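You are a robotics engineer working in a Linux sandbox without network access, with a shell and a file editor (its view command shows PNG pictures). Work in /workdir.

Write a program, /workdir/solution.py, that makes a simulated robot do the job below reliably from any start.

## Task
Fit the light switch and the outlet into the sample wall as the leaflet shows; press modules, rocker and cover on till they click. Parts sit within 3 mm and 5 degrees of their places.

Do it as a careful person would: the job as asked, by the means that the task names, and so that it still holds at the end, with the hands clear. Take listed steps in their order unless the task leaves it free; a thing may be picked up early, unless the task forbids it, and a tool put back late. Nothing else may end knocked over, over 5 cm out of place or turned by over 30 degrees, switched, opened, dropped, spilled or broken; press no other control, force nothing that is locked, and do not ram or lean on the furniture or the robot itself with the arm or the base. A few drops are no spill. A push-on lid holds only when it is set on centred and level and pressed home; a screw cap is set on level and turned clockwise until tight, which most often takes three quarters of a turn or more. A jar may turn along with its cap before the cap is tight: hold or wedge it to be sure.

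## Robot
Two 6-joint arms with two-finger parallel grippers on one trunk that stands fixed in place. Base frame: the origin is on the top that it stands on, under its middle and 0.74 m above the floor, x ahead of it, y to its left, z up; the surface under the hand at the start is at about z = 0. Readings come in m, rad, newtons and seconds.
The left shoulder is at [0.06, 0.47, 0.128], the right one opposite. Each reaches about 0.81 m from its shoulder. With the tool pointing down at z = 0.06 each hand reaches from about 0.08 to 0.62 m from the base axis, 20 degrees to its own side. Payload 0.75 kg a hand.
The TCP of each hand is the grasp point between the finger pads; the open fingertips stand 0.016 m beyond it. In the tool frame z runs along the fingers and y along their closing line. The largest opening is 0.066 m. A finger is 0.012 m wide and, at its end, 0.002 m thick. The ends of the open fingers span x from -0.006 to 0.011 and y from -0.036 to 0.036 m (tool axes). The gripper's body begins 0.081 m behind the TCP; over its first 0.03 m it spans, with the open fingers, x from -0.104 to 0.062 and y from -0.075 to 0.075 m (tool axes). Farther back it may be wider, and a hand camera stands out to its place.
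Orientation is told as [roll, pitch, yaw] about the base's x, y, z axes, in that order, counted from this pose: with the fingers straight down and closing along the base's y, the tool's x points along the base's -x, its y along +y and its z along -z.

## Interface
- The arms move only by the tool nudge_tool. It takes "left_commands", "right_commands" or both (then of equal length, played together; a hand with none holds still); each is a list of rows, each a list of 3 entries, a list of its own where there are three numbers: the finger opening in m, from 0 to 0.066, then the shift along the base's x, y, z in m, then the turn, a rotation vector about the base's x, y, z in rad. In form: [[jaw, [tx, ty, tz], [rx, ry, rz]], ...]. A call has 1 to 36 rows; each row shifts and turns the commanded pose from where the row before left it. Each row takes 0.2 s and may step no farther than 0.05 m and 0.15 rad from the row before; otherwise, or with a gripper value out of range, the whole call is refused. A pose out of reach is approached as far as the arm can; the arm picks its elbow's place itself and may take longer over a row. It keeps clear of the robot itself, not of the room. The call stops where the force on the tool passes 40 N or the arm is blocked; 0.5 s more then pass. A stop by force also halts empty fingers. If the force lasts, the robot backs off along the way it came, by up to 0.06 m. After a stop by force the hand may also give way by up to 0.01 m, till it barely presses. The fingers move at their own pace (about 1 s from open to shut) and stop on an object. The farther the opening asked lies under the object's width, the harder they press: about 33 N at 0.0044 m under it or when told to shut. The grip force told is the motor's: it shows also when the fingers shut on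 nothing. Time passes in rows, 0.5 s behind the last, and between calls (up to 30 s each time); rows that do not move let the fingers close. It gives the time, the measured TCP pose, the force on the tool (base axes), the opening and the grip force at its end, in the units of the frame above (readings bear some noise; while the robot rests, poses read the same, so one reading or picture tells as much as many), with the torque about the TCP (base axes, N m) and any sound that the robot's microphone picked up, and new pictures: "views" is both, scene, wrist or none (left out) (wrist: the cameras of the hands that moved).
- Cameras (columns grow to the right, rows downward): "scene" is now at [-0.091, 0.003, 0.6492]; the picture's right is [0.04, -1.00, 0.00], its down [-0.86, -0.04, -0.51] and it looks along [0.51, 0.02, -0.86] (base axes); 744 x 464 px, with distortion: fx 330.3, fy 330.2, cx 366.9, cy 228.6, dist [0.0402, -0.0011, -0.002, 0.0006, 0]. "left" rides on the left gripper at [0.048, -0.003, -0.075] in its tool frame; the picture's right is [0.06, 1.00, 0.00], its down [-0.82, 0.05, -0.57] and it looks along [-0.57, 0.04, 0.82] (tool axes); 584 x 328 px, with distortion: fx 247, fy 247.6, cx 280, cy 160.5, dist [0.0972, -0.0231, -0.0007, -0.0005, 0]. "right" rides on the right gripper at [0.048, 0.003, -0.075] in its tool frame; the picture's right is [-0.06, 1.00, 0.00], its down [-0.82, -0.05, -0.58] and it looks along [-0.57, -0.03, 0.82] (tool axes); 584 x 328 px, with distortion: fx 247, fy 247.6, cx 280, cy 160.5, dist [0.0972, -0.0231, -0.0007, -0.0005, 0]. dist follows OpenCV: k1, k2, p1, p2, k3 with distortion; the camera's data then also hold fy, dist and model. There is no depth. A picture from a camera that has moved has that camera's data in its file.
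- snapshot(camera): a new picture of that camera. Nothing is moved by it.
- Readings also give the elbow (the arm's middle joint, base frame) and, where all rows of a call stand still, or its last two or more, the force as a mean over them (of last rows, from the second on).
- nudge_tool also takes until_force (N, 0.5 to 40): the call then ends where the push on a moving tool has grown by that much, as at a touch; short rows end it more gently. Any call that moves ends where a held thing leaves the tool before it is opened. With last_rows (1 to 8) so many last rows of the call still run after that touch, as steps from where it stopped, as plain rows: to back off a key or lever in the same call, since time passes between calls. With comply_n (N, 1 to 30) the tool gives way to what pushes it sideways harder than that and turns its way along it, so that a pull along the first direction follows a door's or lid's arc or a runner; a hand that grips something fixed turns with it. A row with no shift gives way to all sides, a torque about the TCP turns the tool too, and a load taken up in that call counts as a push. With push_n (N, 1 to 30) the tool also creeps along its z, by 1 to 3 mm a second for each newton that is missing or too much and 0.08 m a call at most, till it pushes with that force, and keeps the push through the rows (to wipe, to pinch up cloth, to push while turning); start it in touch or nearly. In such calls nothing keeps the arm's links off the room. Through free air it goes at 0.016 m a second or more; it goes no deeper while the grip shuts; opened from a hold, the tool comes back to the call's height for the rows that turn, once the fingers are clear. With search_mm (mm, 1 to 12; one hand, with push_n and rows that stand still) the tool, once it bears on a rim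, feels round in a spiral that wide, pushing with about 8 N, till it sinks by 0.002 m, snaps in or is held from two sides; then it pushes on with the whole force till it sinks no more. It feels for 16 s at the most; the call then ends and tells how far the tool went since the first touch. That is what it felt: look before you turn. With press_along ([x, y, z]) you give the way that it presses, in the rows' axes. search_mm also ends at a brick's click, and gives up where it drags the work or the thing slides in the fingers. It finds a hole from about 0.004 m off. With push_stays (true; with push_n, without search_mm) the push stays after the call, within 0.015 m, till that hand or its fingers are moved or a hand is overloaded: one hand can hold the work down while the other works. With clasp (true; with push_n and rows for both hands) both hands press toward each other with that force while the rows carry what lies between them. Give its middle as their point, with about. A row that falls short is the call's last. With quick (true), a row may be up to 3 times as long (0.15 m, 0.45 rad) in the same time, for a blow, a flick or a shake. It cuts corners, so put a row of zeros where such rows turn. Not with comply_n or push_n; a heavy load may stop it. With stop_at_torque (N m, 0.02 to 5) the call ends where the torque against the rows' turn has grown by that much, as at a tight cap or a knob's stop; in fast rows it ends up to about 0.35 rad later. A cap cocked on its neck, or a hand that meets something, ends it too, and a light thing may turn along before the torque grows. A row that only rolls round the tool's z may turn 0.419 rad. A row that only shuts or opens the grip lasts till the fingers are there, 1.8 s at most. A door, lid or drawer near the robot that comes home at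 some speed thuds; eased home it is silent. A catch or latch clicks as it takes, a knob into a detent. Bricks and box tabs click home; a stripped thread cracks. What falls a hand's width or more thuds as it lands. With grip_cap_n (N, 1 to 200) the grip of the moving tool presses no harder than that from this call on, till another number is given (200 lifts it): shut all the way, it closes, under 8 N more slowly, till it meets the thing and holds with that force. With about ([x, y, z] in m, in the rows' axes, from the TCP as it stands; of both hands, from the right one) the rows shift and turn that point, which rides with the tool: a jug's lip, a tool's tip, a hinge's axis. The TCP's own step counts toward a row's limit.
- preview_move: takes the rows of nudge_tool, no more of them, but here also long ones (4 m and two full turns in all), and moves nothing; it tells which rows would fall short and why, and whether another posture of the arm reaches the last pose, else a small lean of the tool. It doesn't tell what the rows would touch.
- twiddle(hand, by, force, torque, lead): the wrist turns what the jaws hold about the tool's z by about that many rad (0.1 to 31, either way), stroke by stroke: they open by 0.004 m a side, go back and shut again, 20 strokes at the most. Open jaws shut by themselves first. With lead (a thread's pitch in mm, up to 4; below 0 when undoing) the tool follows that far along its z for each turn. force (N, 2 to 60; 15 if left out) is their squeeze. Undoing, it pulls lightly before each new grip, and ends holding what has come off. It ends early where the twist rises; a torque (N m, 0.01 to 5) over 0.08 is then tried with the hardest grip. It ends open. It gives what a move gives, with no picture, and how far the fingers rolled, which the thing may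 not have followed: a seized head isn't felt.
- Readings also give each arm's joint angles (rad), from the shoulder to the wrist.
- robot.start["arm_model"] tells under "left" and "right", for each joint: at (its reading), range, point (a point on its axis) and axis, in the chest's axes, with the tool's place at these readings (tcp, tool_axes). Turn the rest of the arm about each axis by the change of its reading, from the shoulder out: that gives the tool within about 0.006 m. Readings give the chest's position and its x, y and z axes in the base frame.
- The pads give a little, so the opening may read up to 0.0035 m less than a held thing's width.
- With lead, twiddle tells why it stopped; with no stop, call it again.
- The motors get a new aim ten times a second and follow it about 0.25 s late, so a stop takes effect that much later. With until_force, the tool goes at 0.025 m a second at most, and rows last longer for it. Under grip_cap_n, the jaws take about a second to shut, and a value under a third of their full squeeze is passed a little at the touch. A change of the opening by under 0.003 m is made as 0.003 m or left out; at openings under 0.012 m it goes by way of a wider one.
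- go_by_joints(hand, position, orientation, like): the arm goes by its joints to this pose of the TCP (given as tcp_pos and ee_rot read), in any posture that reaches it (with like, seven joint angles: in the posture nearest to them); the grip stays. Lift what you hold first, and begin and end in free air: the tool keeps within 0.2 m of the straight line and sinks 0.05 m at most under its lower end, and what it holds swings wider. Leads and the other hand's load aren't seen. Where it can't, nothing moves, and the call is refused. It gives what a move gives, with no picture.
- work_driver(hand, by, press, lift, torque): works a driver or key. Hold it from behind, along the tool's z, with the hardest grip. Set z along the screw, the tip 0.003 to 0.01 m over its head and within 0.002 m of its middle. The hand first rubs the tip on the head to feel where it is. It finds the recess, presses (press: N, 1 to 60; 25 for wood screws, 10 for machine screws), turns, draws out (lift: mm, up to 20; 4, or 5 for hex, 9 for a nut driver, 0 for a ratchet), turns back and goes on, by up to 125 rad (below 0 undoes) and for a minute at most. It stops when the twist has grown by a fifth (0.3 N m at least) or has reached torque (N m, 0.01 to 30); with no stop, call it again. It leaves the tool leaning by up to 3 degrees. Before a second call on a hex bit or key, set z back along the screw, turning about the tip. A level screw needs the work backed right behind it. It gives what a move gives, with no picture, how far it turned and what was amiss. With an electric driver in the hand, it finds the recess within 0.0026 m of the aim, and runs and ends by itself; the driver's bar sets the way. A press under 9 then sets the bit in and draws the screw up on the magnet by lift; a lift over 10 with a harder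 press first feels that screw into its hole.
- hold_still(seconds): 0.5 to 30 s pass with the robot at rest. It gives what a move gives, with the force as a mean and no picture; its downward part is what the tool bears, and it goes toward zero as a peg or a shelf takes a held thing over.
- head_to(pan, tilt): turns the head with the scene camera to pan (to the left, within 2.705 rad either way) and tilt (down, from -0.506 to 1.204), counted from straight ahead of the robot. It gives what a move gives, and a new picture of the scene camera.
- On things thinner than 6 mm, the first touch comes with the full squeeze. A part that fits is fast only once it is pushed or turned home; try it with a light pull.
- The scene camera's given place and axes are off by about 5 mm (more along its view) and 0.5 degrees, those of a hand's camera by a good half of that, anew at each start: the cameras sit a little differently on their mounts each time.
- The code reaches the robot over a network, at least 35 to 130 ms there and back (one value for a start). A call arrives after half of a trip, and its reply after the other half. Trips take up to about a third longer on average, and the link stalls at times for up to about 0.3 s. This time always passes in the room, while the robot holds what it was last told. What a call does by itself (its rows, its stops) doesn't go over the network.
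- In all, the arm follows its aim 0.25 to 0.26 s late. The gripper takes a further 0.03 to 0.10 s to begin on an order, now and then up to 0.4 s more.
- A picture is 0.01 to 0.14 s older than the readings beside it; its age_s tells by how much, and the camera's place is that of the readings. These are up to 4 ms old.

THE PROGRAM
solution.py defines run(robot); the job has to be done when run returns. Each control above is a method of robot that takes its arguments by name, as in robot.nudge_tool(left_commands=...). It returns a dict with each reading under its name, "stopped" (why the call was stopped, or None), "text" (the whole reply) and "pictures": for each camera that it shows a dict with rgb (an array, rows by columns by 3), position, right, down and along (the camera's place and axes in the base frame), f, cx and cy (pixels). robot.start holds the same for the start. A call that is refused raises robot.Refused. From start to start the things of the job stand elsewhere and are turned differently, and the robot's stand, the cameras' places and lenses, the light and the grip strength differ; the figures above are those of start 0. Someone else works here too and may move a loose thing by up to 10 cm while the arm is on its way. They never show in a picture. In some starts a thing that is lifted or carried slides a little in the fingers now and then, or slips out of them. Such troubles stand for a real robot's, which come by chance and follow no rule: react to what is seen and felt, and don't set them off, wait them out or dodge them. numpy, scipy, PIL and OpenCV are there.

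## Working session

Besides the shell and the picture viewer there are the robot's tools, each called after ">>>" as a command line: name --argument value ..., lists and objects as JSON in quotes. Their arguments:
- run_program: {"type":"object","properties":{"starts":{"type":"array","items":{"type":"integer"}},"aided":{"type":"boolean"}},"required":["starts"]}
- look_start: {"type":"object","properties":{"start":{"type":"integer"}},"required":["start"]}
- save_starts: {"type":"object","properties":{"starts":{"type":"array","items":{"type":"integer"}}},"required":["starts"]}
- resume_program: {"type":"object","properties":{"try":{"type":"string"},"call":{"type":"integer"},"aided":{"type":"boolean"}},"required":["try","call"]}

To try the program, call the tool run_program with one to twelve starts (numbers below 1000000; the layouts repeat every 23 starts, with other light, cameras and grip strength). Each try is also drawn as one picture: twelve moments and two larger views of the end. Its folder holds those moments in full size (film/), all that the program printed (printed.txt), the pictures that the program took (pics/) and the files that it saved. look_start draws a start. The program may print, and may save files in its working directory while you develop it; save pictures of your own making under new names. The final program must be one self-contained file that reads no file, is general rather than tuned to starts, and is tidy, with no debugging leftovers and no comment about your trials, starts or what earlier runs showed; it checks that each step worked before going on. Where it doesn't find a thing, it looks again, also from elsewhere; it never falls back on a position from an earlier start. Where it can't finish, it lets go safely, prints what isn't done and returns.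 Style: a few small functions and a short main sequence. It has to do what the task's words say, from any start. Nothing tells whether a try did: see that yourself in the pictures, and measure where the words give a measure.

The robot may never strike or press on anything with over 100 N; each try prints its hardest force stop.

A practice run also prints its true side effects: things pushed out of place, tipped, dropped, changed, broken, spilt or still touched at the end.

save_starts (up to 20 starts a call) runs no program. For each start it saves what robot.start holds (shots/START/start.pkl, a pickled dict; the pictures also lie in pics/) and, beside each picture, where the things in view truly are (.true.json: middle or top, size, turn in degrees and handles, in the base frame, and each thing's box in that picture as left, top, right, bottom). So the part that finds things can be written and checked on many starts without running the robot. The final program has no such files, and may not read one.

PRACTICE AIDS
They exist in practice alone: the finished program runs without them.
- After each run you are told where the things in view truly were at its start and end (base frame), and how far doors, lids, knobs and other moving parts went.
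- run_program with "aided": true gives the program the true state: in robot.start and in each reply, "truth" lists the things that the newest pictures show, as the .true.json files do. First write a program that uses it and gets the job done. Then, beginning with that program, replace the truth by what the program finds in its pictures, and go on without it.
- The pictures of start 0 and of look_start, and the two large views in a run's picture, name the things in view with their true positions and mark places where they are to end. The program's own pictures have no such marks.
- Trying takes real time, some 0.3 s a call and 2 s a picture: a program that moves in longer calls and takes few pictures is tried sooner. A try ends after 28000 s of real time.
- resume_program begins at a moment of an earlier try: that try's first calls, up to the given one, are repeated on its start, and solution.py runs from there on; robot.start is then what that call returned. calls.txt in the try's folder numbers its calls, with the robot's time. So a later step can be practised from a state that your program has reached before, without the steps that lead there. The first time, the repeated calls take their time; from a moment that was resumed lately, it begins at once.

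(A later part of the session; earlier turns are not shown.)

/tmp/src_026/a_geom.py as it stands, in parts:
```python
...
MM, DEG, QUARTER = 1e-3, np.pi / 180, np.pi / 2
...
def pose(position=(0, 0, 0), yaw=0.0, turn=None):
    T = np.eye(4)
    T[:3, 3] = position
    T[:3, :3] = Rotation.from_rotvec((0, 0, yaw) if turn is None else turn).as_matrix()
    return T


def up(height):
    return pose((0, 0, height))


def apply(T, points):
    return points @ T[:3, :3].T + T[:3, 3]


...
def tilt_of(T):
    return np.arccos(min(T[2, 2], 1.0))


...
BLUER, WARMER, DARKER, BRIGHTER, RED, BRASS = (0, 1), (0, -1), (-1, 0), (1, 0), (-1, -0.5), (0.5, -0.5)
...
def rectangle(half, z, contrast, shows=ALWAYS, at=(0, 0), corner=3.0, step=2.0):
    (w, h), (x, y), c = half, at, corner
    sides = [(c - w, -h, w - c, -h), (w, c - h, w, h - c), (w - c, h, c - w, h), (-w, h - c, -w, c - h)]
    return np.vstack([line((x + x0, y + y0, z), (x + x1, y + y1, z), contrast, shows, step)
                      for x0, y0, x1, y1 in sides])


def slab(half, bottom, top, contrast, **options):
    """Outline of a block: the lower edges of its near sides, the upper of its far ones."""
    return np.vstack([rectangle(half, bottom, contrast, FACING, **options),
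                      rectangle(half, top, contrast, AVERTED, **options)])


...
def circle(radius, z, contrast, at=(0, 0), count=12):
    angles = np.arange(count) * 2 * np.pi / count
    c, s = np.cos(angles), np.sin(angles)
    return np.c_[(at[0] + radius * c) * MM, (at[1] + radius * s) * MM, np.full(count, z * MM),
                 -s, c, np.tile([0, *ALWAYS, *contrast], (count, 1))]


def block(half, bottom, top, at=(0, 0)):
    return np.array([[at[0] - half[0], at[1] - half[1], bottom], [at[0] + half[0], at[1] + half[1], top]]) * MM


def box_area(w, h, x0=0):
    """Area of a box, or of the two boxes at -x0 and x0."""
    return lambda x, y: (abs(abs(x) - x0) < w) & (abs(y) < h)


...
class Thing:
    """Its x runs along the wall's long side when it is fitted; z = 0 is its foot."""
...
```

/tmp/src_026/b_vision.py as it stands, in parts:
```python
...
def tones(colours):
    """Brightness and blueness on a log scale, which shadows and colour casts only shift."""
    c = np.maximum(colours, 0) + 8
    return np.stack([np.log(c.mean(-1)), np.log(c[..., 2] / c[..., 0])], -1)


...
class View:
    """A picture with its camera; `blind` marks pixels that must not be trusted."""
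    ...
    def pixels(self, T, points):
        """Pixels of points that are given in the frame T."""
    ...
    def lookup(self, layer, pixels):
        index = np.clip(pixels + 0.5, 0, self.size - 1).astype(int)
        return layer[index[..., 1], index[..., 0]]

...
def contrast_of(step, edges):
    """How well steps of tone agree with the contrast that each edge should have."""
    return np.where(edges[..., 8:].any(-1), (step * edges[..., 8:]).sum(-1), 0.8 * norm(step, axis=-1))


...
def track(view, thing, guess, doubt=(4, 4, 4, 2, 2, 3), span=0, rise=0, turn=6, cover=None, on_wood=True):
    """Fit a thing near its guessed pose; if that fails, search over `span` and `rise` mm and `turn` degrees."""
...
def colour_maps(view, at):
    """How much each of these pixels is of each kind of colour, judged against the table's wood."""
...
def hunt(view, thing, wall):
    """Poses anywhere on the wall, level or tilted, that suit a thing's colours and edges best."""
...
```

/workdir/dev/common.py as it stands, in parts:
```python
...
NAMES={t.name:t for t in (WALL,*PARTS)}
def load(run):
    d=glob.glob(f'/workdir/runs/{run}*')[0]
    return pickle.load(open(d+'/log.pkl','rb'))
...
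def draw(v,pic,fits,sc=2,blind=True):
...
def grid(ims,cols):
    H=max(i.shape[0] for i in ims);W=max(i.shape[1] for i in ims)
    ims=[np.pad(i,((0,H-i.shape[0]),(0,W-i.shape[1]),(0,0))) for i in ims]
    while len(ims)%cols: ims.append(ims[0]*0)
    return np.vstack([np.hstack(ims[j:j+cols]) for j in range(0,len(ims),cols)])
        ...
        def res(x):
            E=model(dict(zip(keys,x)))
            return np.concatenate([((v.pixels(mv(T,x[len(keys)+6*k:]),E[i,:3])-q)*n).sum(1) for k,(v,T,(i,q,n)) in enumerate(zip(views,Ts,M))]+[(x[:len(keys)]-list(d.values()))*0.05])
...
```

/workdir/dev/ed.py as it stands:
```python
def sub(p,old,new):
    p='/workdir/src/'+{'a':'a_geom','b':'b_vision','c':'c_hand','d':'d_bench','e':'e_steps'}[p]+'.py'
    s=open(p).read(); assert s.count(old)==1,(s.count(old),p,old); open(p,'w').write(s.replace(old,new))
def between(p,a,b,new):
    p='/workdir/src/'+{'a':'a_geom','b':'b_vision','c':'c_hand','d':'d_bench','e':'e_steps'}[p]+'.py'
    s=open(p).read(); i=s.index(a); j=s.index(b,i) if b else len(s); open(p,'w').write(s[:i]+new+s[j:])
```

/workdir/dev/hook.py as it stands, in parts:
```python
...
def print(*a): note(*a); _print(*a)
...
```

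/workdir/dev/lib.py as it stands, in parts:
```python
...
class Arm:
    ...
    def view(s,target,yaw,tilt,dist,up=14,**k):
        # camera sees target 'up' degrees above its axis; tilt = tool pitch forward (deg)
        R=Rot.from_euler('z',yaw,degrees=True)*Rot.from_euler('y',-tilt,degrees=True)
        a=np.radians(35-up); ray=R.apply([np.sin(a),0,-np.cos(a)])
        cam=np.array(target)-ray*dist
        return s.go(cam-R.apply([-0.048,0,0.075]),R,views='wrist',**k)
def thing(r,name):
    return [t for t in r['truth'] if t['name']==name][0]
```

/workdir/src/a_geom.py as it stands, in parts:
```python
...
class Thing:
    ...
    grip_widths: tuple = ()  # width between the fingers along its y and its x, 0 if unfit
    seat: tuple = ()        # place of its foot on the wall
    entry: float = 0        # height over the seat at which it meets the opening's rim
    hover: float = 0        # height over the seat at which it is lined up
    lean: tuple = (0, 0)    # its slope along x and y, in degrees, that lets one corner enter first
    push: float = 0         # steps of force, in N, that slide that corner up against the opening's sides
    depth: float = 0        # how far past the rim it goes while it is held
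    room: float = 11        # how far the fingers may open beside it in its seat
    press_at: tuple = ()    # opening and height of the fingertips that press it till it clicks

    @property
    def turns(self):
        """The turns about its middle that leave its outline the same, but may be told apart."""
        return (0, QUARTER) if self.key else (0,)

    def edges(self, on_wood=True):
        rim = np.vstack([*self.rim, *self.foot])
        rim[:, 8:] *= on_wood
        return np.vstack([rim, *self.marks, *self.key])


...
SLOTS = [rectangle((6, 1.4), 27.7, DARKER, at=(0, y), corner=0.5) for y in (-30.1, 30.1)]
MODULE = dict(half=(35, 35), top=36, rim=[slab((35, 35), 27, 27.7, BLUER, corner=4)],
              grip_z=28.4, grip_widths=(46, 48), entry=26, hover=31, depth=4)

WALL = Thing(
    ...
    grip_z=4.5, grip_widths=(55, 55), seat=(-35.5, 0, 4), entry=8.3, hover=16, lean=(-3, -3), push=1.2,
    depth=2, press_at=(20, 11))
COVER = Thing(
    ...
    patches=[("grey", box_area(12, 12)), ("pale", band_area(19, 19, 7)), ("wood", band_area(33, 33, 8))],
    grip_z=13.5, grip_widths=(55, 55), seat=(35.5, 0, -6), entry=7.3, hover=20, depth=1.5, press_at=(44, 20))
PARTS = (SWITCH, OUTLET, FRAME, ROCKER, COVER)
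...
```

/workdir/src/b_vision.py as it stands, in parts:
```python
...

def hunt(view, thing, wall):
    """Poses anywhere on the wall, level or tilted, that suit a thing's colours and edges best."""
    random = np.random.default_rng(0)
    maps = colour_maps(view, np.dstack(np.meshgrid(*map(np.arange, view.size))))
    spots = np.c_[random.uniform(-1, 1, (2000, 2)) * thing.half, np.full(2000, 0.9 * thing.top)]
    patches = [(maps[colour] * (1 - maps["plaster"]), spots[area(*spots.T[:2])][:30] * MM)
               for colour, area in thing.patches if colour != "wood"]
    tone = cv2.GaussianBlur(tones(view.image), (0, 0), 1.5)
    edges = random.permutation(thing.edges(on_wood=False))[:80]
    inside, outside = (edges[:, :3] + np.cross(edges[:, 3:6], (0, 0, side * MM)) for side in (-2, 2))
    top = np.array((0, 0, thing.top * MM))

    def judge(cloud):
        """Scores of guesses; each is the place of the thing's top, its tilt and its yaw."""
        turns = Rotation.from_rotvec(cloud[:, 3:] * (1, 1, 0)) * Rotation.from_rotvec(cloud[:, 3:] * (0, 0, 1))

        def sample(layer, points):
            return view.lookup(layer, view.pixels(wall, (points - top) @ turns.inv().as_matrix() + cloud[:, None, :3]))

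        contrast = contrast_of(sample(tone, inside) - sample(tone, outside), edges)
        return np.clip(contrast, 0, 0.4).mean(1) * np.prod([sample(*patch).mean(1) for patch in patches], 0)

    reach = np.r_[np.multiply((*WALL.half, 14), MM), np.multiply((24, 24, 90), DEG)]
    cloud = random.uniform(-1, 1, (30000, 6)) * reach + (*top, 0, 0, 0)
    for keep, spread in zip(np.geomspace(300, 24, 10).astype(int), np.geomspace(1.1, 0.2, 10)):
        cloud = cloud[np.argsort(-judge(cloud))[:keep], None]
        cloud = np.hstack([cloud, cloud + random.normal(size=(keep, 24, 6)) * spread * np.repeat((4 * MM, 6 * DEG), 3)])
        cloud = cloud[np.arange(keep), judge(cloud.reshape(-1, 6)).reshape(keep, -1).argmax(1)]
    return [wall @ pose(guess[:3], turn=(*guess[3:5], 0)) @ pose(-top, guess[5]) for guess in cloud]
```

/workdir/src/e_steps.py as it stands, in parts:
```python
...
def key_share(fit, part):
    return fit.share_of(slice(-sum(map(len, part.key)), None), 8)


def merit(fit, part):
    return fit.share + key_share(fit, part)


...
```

View /workdir/dev/a.png

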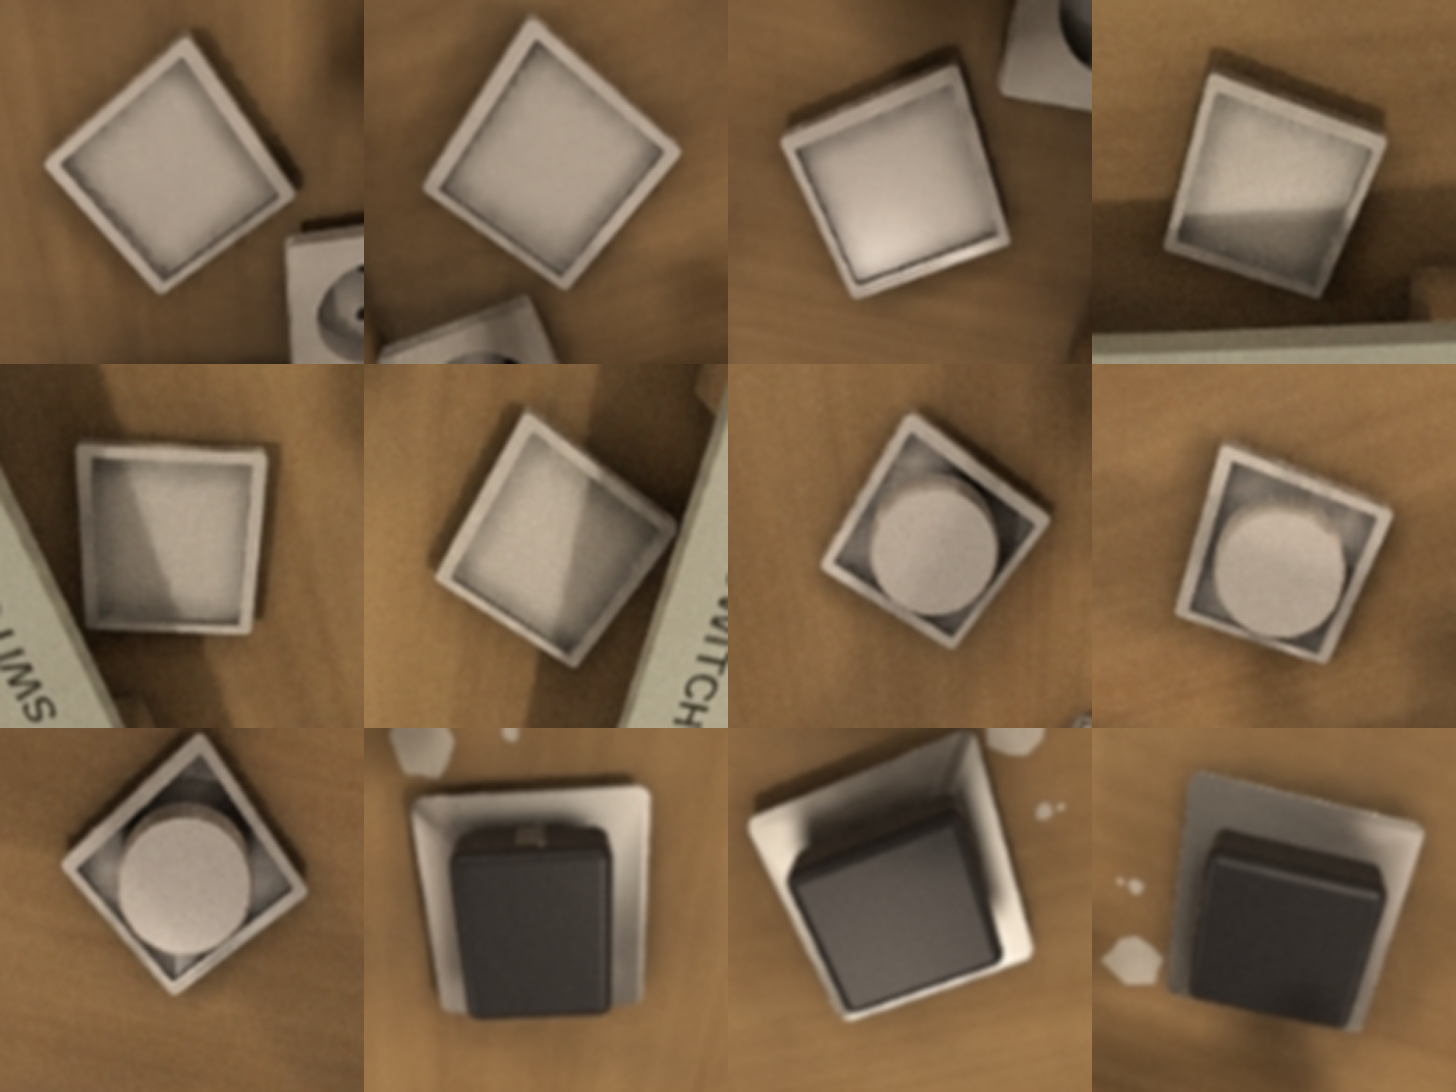

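```bash
cd /workdir/dev && cp -r ../src /tmp/src_028 && python3 - <<'EOF'
from ed import *
sub('a','''    press_at: tuple = ()    # opening and height of the fingertips that press it till it clicks
''','''    press_at: tuple = ()    # opening and height of the fingertips that press it till it clicks
    back: "Thing" = None    # the same thing upside down

    @property
    def faces(self):
        return (self, self.back) if self.back else (self,)
''')
sub('a','''MODULE = dict(half=(35, 35), top=36, rim=[slab((35, 35), 27, 27.7, BLUER, corner=4)],
              grip_z=28.4, grip_widths=(46, 48), entry=26, hover=31, depth=4)
''','''MODULE_BACK = Thing(
    "module's back", (35, 35), 36,
    rim=[slab((35, 35), 8.3, 9, BLUER, corner=4)], marks=[], key=[slab((25, 22), 9, 36, DARKER)],
    blocks=[block((35, 35), 8.3, 9), block((25, 22), 9, 36)], patches=[("dark", box_area(21, 18))],
    grip_z=21, grip_widths=(44, 0))
ROCKER_BACK = Thing(
    "rocker's back", (27.5, 27.5), 11,
    rim=[slab((27.5, 27.5), 1, 11, BLUER)], marks=[], key=[rectangle((24.6, 24.6), 11, DARKER)],
    blocks=[block((27.5, 27.5), 0, 11)], patches=[("neutral", box_area(26, 26))], grip_z=2.5, grip_widths=(55, 55))
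COVER_BACK = Thing(
    "cover's back", (27.5, 27.5), 20,
    rim=[slab((27.5, 27.5), 0, 9.2, BLUER)], marks=[rectangle((24.6, 24.6), 9.2, DARKER)],
    key=[circle(19.8, 20, BRIGHTER, count=40)], blocks=[block((27.5, 27.5), 0, 9.2), block((16, 16), 0, 20)],
    patches=[("pale", box_area(14, 14))], grip_z=2, grip_widths=(55, 55))
MODULE = dict(half=(35, 35), top=36, rim=[slab((35, 35), 27, 27.7, BLUER, corner=4)], back=MODULE_BACK,
              grip_z=28.4, grip_widths=(46, 48), entry=26, hover=31, depth=4)
''')
sub('a','depth=2, press_at=(20, 11))','depth=2, press_at=(20, 11), back=ROCKER_BACK)')
sub('a','depth=1.5, press_at=(44, 20))','depth=1.5, press_at=(44, 20),\n    back=COVER_BACK)')
between('b','def hunt',None,'''def hunt(view, thing):
    """Poses on the table or the wall, however tilted, that suit a thing's colours and edges best."""
    random = np.random.default_rng(0)
    maps = colour_maps(view, np.dstack(np.meshgrid(*map(np.arange, view.size))))
    spots = np.c_[random.uniform(-1, 1, (2000, 2)) * thing.half, np.full(2000, 0.9 * thing.top)]
    patches = [(maps[colour] * (1 - maps["plaster"]), spots[area(*spots.T[:2])][:20] * MM)
               for colour, area in thing.patches if colour != "wood"]
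    tone = cv2.GaussianBlur(tones(view.image), (0, 0), 1.5)
    edges = random.permutation(thing.edges(on_wood=False))[:80]
    inside, outside = (edges[:, :3] + np.cross(edges[:, 3:6], (0, 0, side * MM)) for side in (-1.6, 1.6))
    top, eye = np.array((0, 0, thing.top * MM)), view.pose[:3, 3]

    def judge(cloud):
        """Scores of guesses; each is the place of the thing's top, its tilt and its yaw."""
        turns = Rotation.from_rotvec(cloud[:, 3:] * (1, 1, 0)) * Rotation.from_rotvec(cloud[:, 3:] * (0, 0, 1))

        def sample(layer, points):
            return view.lookup(layer, view.pixels(up(0), (points - top) @ turns.inv().as_matrix() + cloud[:, None, :3]))

        sight = turns.inv().apply(eye - cloud[:, :3])
        contrast = contrast_of(sample(tone, inside) - sample(tone, outside), edges)
        return (np.clip(contrast, 0, 0.3).mean(1) * np.prod([sample(*patch).mean(1) for patch in patches], 0)
                * (sight[:, 2] > 0.45 * norm(sight, axis=1)) * (abs(cloud[:, 2] - 0.05) < 0.055))

    places = random.uniform(-1, 1, (400000, 3)) * (0.2, 0.2, 0.045) + (*(eye + 0.2 * view.pose[:3, 2])[:2], 0.05)
    weights = view.lookup(cv2.GaussianBlur(patches[0][0], (0, 0), 10) * (view.blind == 0), view.pixels(up(0), places)) + 1e-9
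    tilts = random.normal(size=(40000, 2)) * random.choice([10 * DEG, 50 * DEG], (40000, 1))
    cloud = np.c_[random.choice(places, 40000, p=weights / weights.sum()), tilts, random.uniform(0, np.pi, 40000)]
    for keep, spread in zip(np.geomspace(400, 24, 12).astype(int), np.geomspace(1.2, 0.2, 12)):
        cloud = cloud[np.argsort(-judge(cloud))]
        distinct = np.unique(cloud // (0.012, 0.012, 1, 20 * DEG, 20 * DEG, 99), axis=0, return_index=True)[1]
        cloud = cloud[np.sort(distinct)[:keep], None]
        steps = random.normal(size=(len(cloud), 24, 6)) * spread * np.repeat((4 * MM, 6 * DEG), 3)
        cloud = np.hstack([cloud, cloud + steps])
        cloud = cloud[np.arange(len(cloud)), judge(cloud.reshape(-1, 6)).reshape(len(cloud), -1).argmax(1)]
    return [pose(guess[:3], turn=(*guess[3:5], 0)) @ pose(-top, guess[5]) for guess in cloud]
''')
EOF
cat > t11.py <<'EOF'
from common import *
import time
from multiprocessing import Pool
def one(a):
    r,name,t,k,(p,cam,blind)=a; part=NAMES[name]
    v=View(p,cam); v.blind=blind; t0=time.time(); res=[]
    for face in part.faces:
        fits=[track(v,face,T@pose(yaw=q),(5,5,6,7,7,6),on_wood=False) for T in hunt(v,face) for q in face.turns]
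        res.append((face,max(fits,key=lambda f:merit(f,face))))
    face,f=max(res,key=lambda x:merit(x[1],x[0]))
    tilt=tilt_of(f.pose)/DEG; tilt=tilt if face is part else 180-tilt
    err=norm((f.pose@up(part.top*MM/2))[:3,3]-t['centre'])*1e3
    ok=min(f.share,key_share(f,face))>=0.6; right=err<22 and abs(tilt-t['tilt'])<9
    return (('ok' if right else 'FALSE') if ok else 'miss'),f"{r} {name[:6]} {t['tilt']} v{k} {time.time()-t0:.1f}s {[(round(float(g.share),2),round(float(key_share(g,fc)),2)) for fc,g in res]} err {err:.0f} tilt {tilt:.0f}",draw(v,p,[(face.edges(),f.pose,f.seen,f.found)],1)
jobs=[]
for r in sys.argv[1:]:
  for d in sorted(glob.glob(f'/workdir/runs/{r}*/samples.pkl')):
    for s in pickle.load(open(d,'rb')):
        if s['truth'] and os.environ.get('P','') in s['part']: jobs+=[(d.split('/')[-2],s['part'],s['truth'],k,v) for k,v in enumerate(s['views'])]
cv2.setNumThreads(1)
R=Pool(2).map(one,jobs[::int(os.environ.get('K',1))])
for st,txt,im in R:
    if st!='ok' or os.environ.get('ALL'): print(st,txt)
print({k:sum(r[0]==k for r in R) for k in ('ok','miss','FALSE')})
bad=[r[2] for r in R if r[0]!='ok']
if bad: cv2.imwrite('a.png',grid(bad[:12],3))
EOF
export OMP_NUM_THREADS=1 OPENBLAS_NUM_THREADS=1; time ALL=1 python3 t11.py 028
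```

```text
ok 028_start10 cover 19 v0 6.3s [(0.89, 0.9), (0.19, 0.39)] err 8 tilt 19
ok 028_start10 cover 19 v1 6.0s [(0.92, 0.65), (0.2, 0.23)] err 10 tilt 17
ok 028_start10 cover 19 v2 7.7s [(0.92, 1.0), (0.29, 0.27)] err 9 tilt 19
ok 028_start10 rocker 23 v0 7.3s [(0.93, 1.0), (0.31, 0.42)] err 9 tilt 23
ok 028_start10 rocker 23 v1 4.9s [(1.0, 1.0), (0.38, 0.26)] err 10 tilt 21
ok 028_start10 rocker 23 v2 6.5s [(0.91, 1.0), (0.64, 0.79)] err 11 tilt 23
FALSE 028_start10 switch 69 v0 6.1s [(0.52, 0.47), (0.73, 0.65)] err 210 tilt 93
miss 028_start10 switch 69 v1 7.5s [(0.35, 0.23), (0.5, 0.63)] err 33 tilt 170
miss 028_start10 switch 69 v2 7.3s [(0.49, 0.26), (0.56, 0.56)] err 39 tilt 161
ok 028_start13 rocker 180 v0 5.0s [(0.76, 0.0), (0.96, 1.0)] err 5 tilt 174
ok 028_start13 rocker 180 v1 4.5s [(0.76, 0.0), (0.93, 0.96)] err 5 tilt 171
miss 028_start13 rocker 180 v2 6.5s [(0.76, 0.0), (0.54, 0.65)] err 149 tilt 131
ok 028_start13 outlet 15 v0 7.5s [(0.97, 1.0), (0.75, 0.68)] err 4 tilt 16
ok 028_start13 outlet 15 v1 7.9s [(0.94, 1.0), (0.8, 0.79)] err 4 tilt 16
ok 028_start13 outlet 15 v2 7.7s [(0.87, 0.91), (0.65, 0.79)] err 3 tilt 16
ok 028_start13 switch 62 v0 4.7s [(0.85, 0.9), (0.52, 0.54)] err 6 tilt 62
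FALSE 028_start13 switch 62 v1 6.8s [(0.68, 0.72), (0.76, 1.0)] err 250 tilt 93
miss 028_start13 switch 62 v2 7.0s [(0.54, 0.46), (0.58, 0.59)] err 130 tilt 148
ok 028_start14 cover 180 v0 6.9s [(0.22, 0.5), (0.73, 0.95)] err 3 tilt 177
ok 028_start14 cover 180 v1 7.1s [(0.24, 0.5), (0.81, 0.95)] err 2 tilt 177
ok 028_start14 cover 180 v2 7.2s [(0.6, 0.45), (0.73, 0.95)] err 3 tilt 179
miss 028_start14 rocker 180 v0 7.1s [(0.66, 0.0), (0.69, 0.58)] err 4 tilt 177
FALSE 028_start14 rocker 180 v1 7.6s [(0.72, 0.07), (0.73, 0.82)] err 7 tilt 167
ok 028_start14 rocker 180 v2 7.3s [(0.72, 0.0), (0.88, 0.99)] err 8 tilt 172
ok 028_start14 switch 180 v0 7.5s [(0.28, 0.41), (0.87, 0.82)] err 6 tilt 172
FALSE 028_start14 switch 180 v1 7.5s [(0.56, 0.08), (0.78, 0.68)] err 254 tilt 92
ok 028_start14 switch 180 v2 7.8s [(0.25, 0.15), (0.9, 0.77)] err 6 tilt 179
FALSE 028_start15 rocker 158 v0 7.1s [(0.71, 0.0), (0.61, 0.6)] err 48 tilt 172
ok 028_start15 rocker 158 v1 7.0s [(0.57, 0.0), (0.79, 0.69)] err 4 tilt 158
FALSE 028_start15 rocker 158 v2 6.9s [(0.47, 0.33), (0.7, 0.79)] err 157 tilt 171
ok 028_start15 outlet 41 v0 6.9s [(0.96, 0.95), (0.7, 0.71)] err 11 tilt 42
FALSE 028_start15 outlet 41 v1 6.6s [(0.57, 0.31), (0.71, 0.68)] err 31 tilt 163
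ok 028_start15 outlet 41 v2 6.5s [(0.92, 0.91), (0.66, 0.9)] err 10 tilt 42
ok 028_start15 frame 8 v0 3.7s [(0.97, 0.97)] err 8 tilt 8
ok 028_start15 frame 8 v1 3.6s [(0.96, 0.96)] err 7 tilt 7
ok 028_start15 frame 8 v2 3.5s [(0.99, 0.99)] err 6 tilt 8
ok 028_start22 cover 180 v0 6.6s [(0.54, 0.7), (0.9, 0.97)] err 7 tilt 178
ok 028_start22 cover 180 v1 6.0s [(0.26, 0.25), (0.7, 0.93)] err 7 tilt 179
ok 028_start22 cover 180 v2 6.8s [(0.49, 0.55), (0.84, 0.97)] err 9 tilt 179
{'ok': 27, 'miss': 5, 'FALSE': 7}
real	2m9.485s
user	3m43.964s
sys	0m25.061s
```

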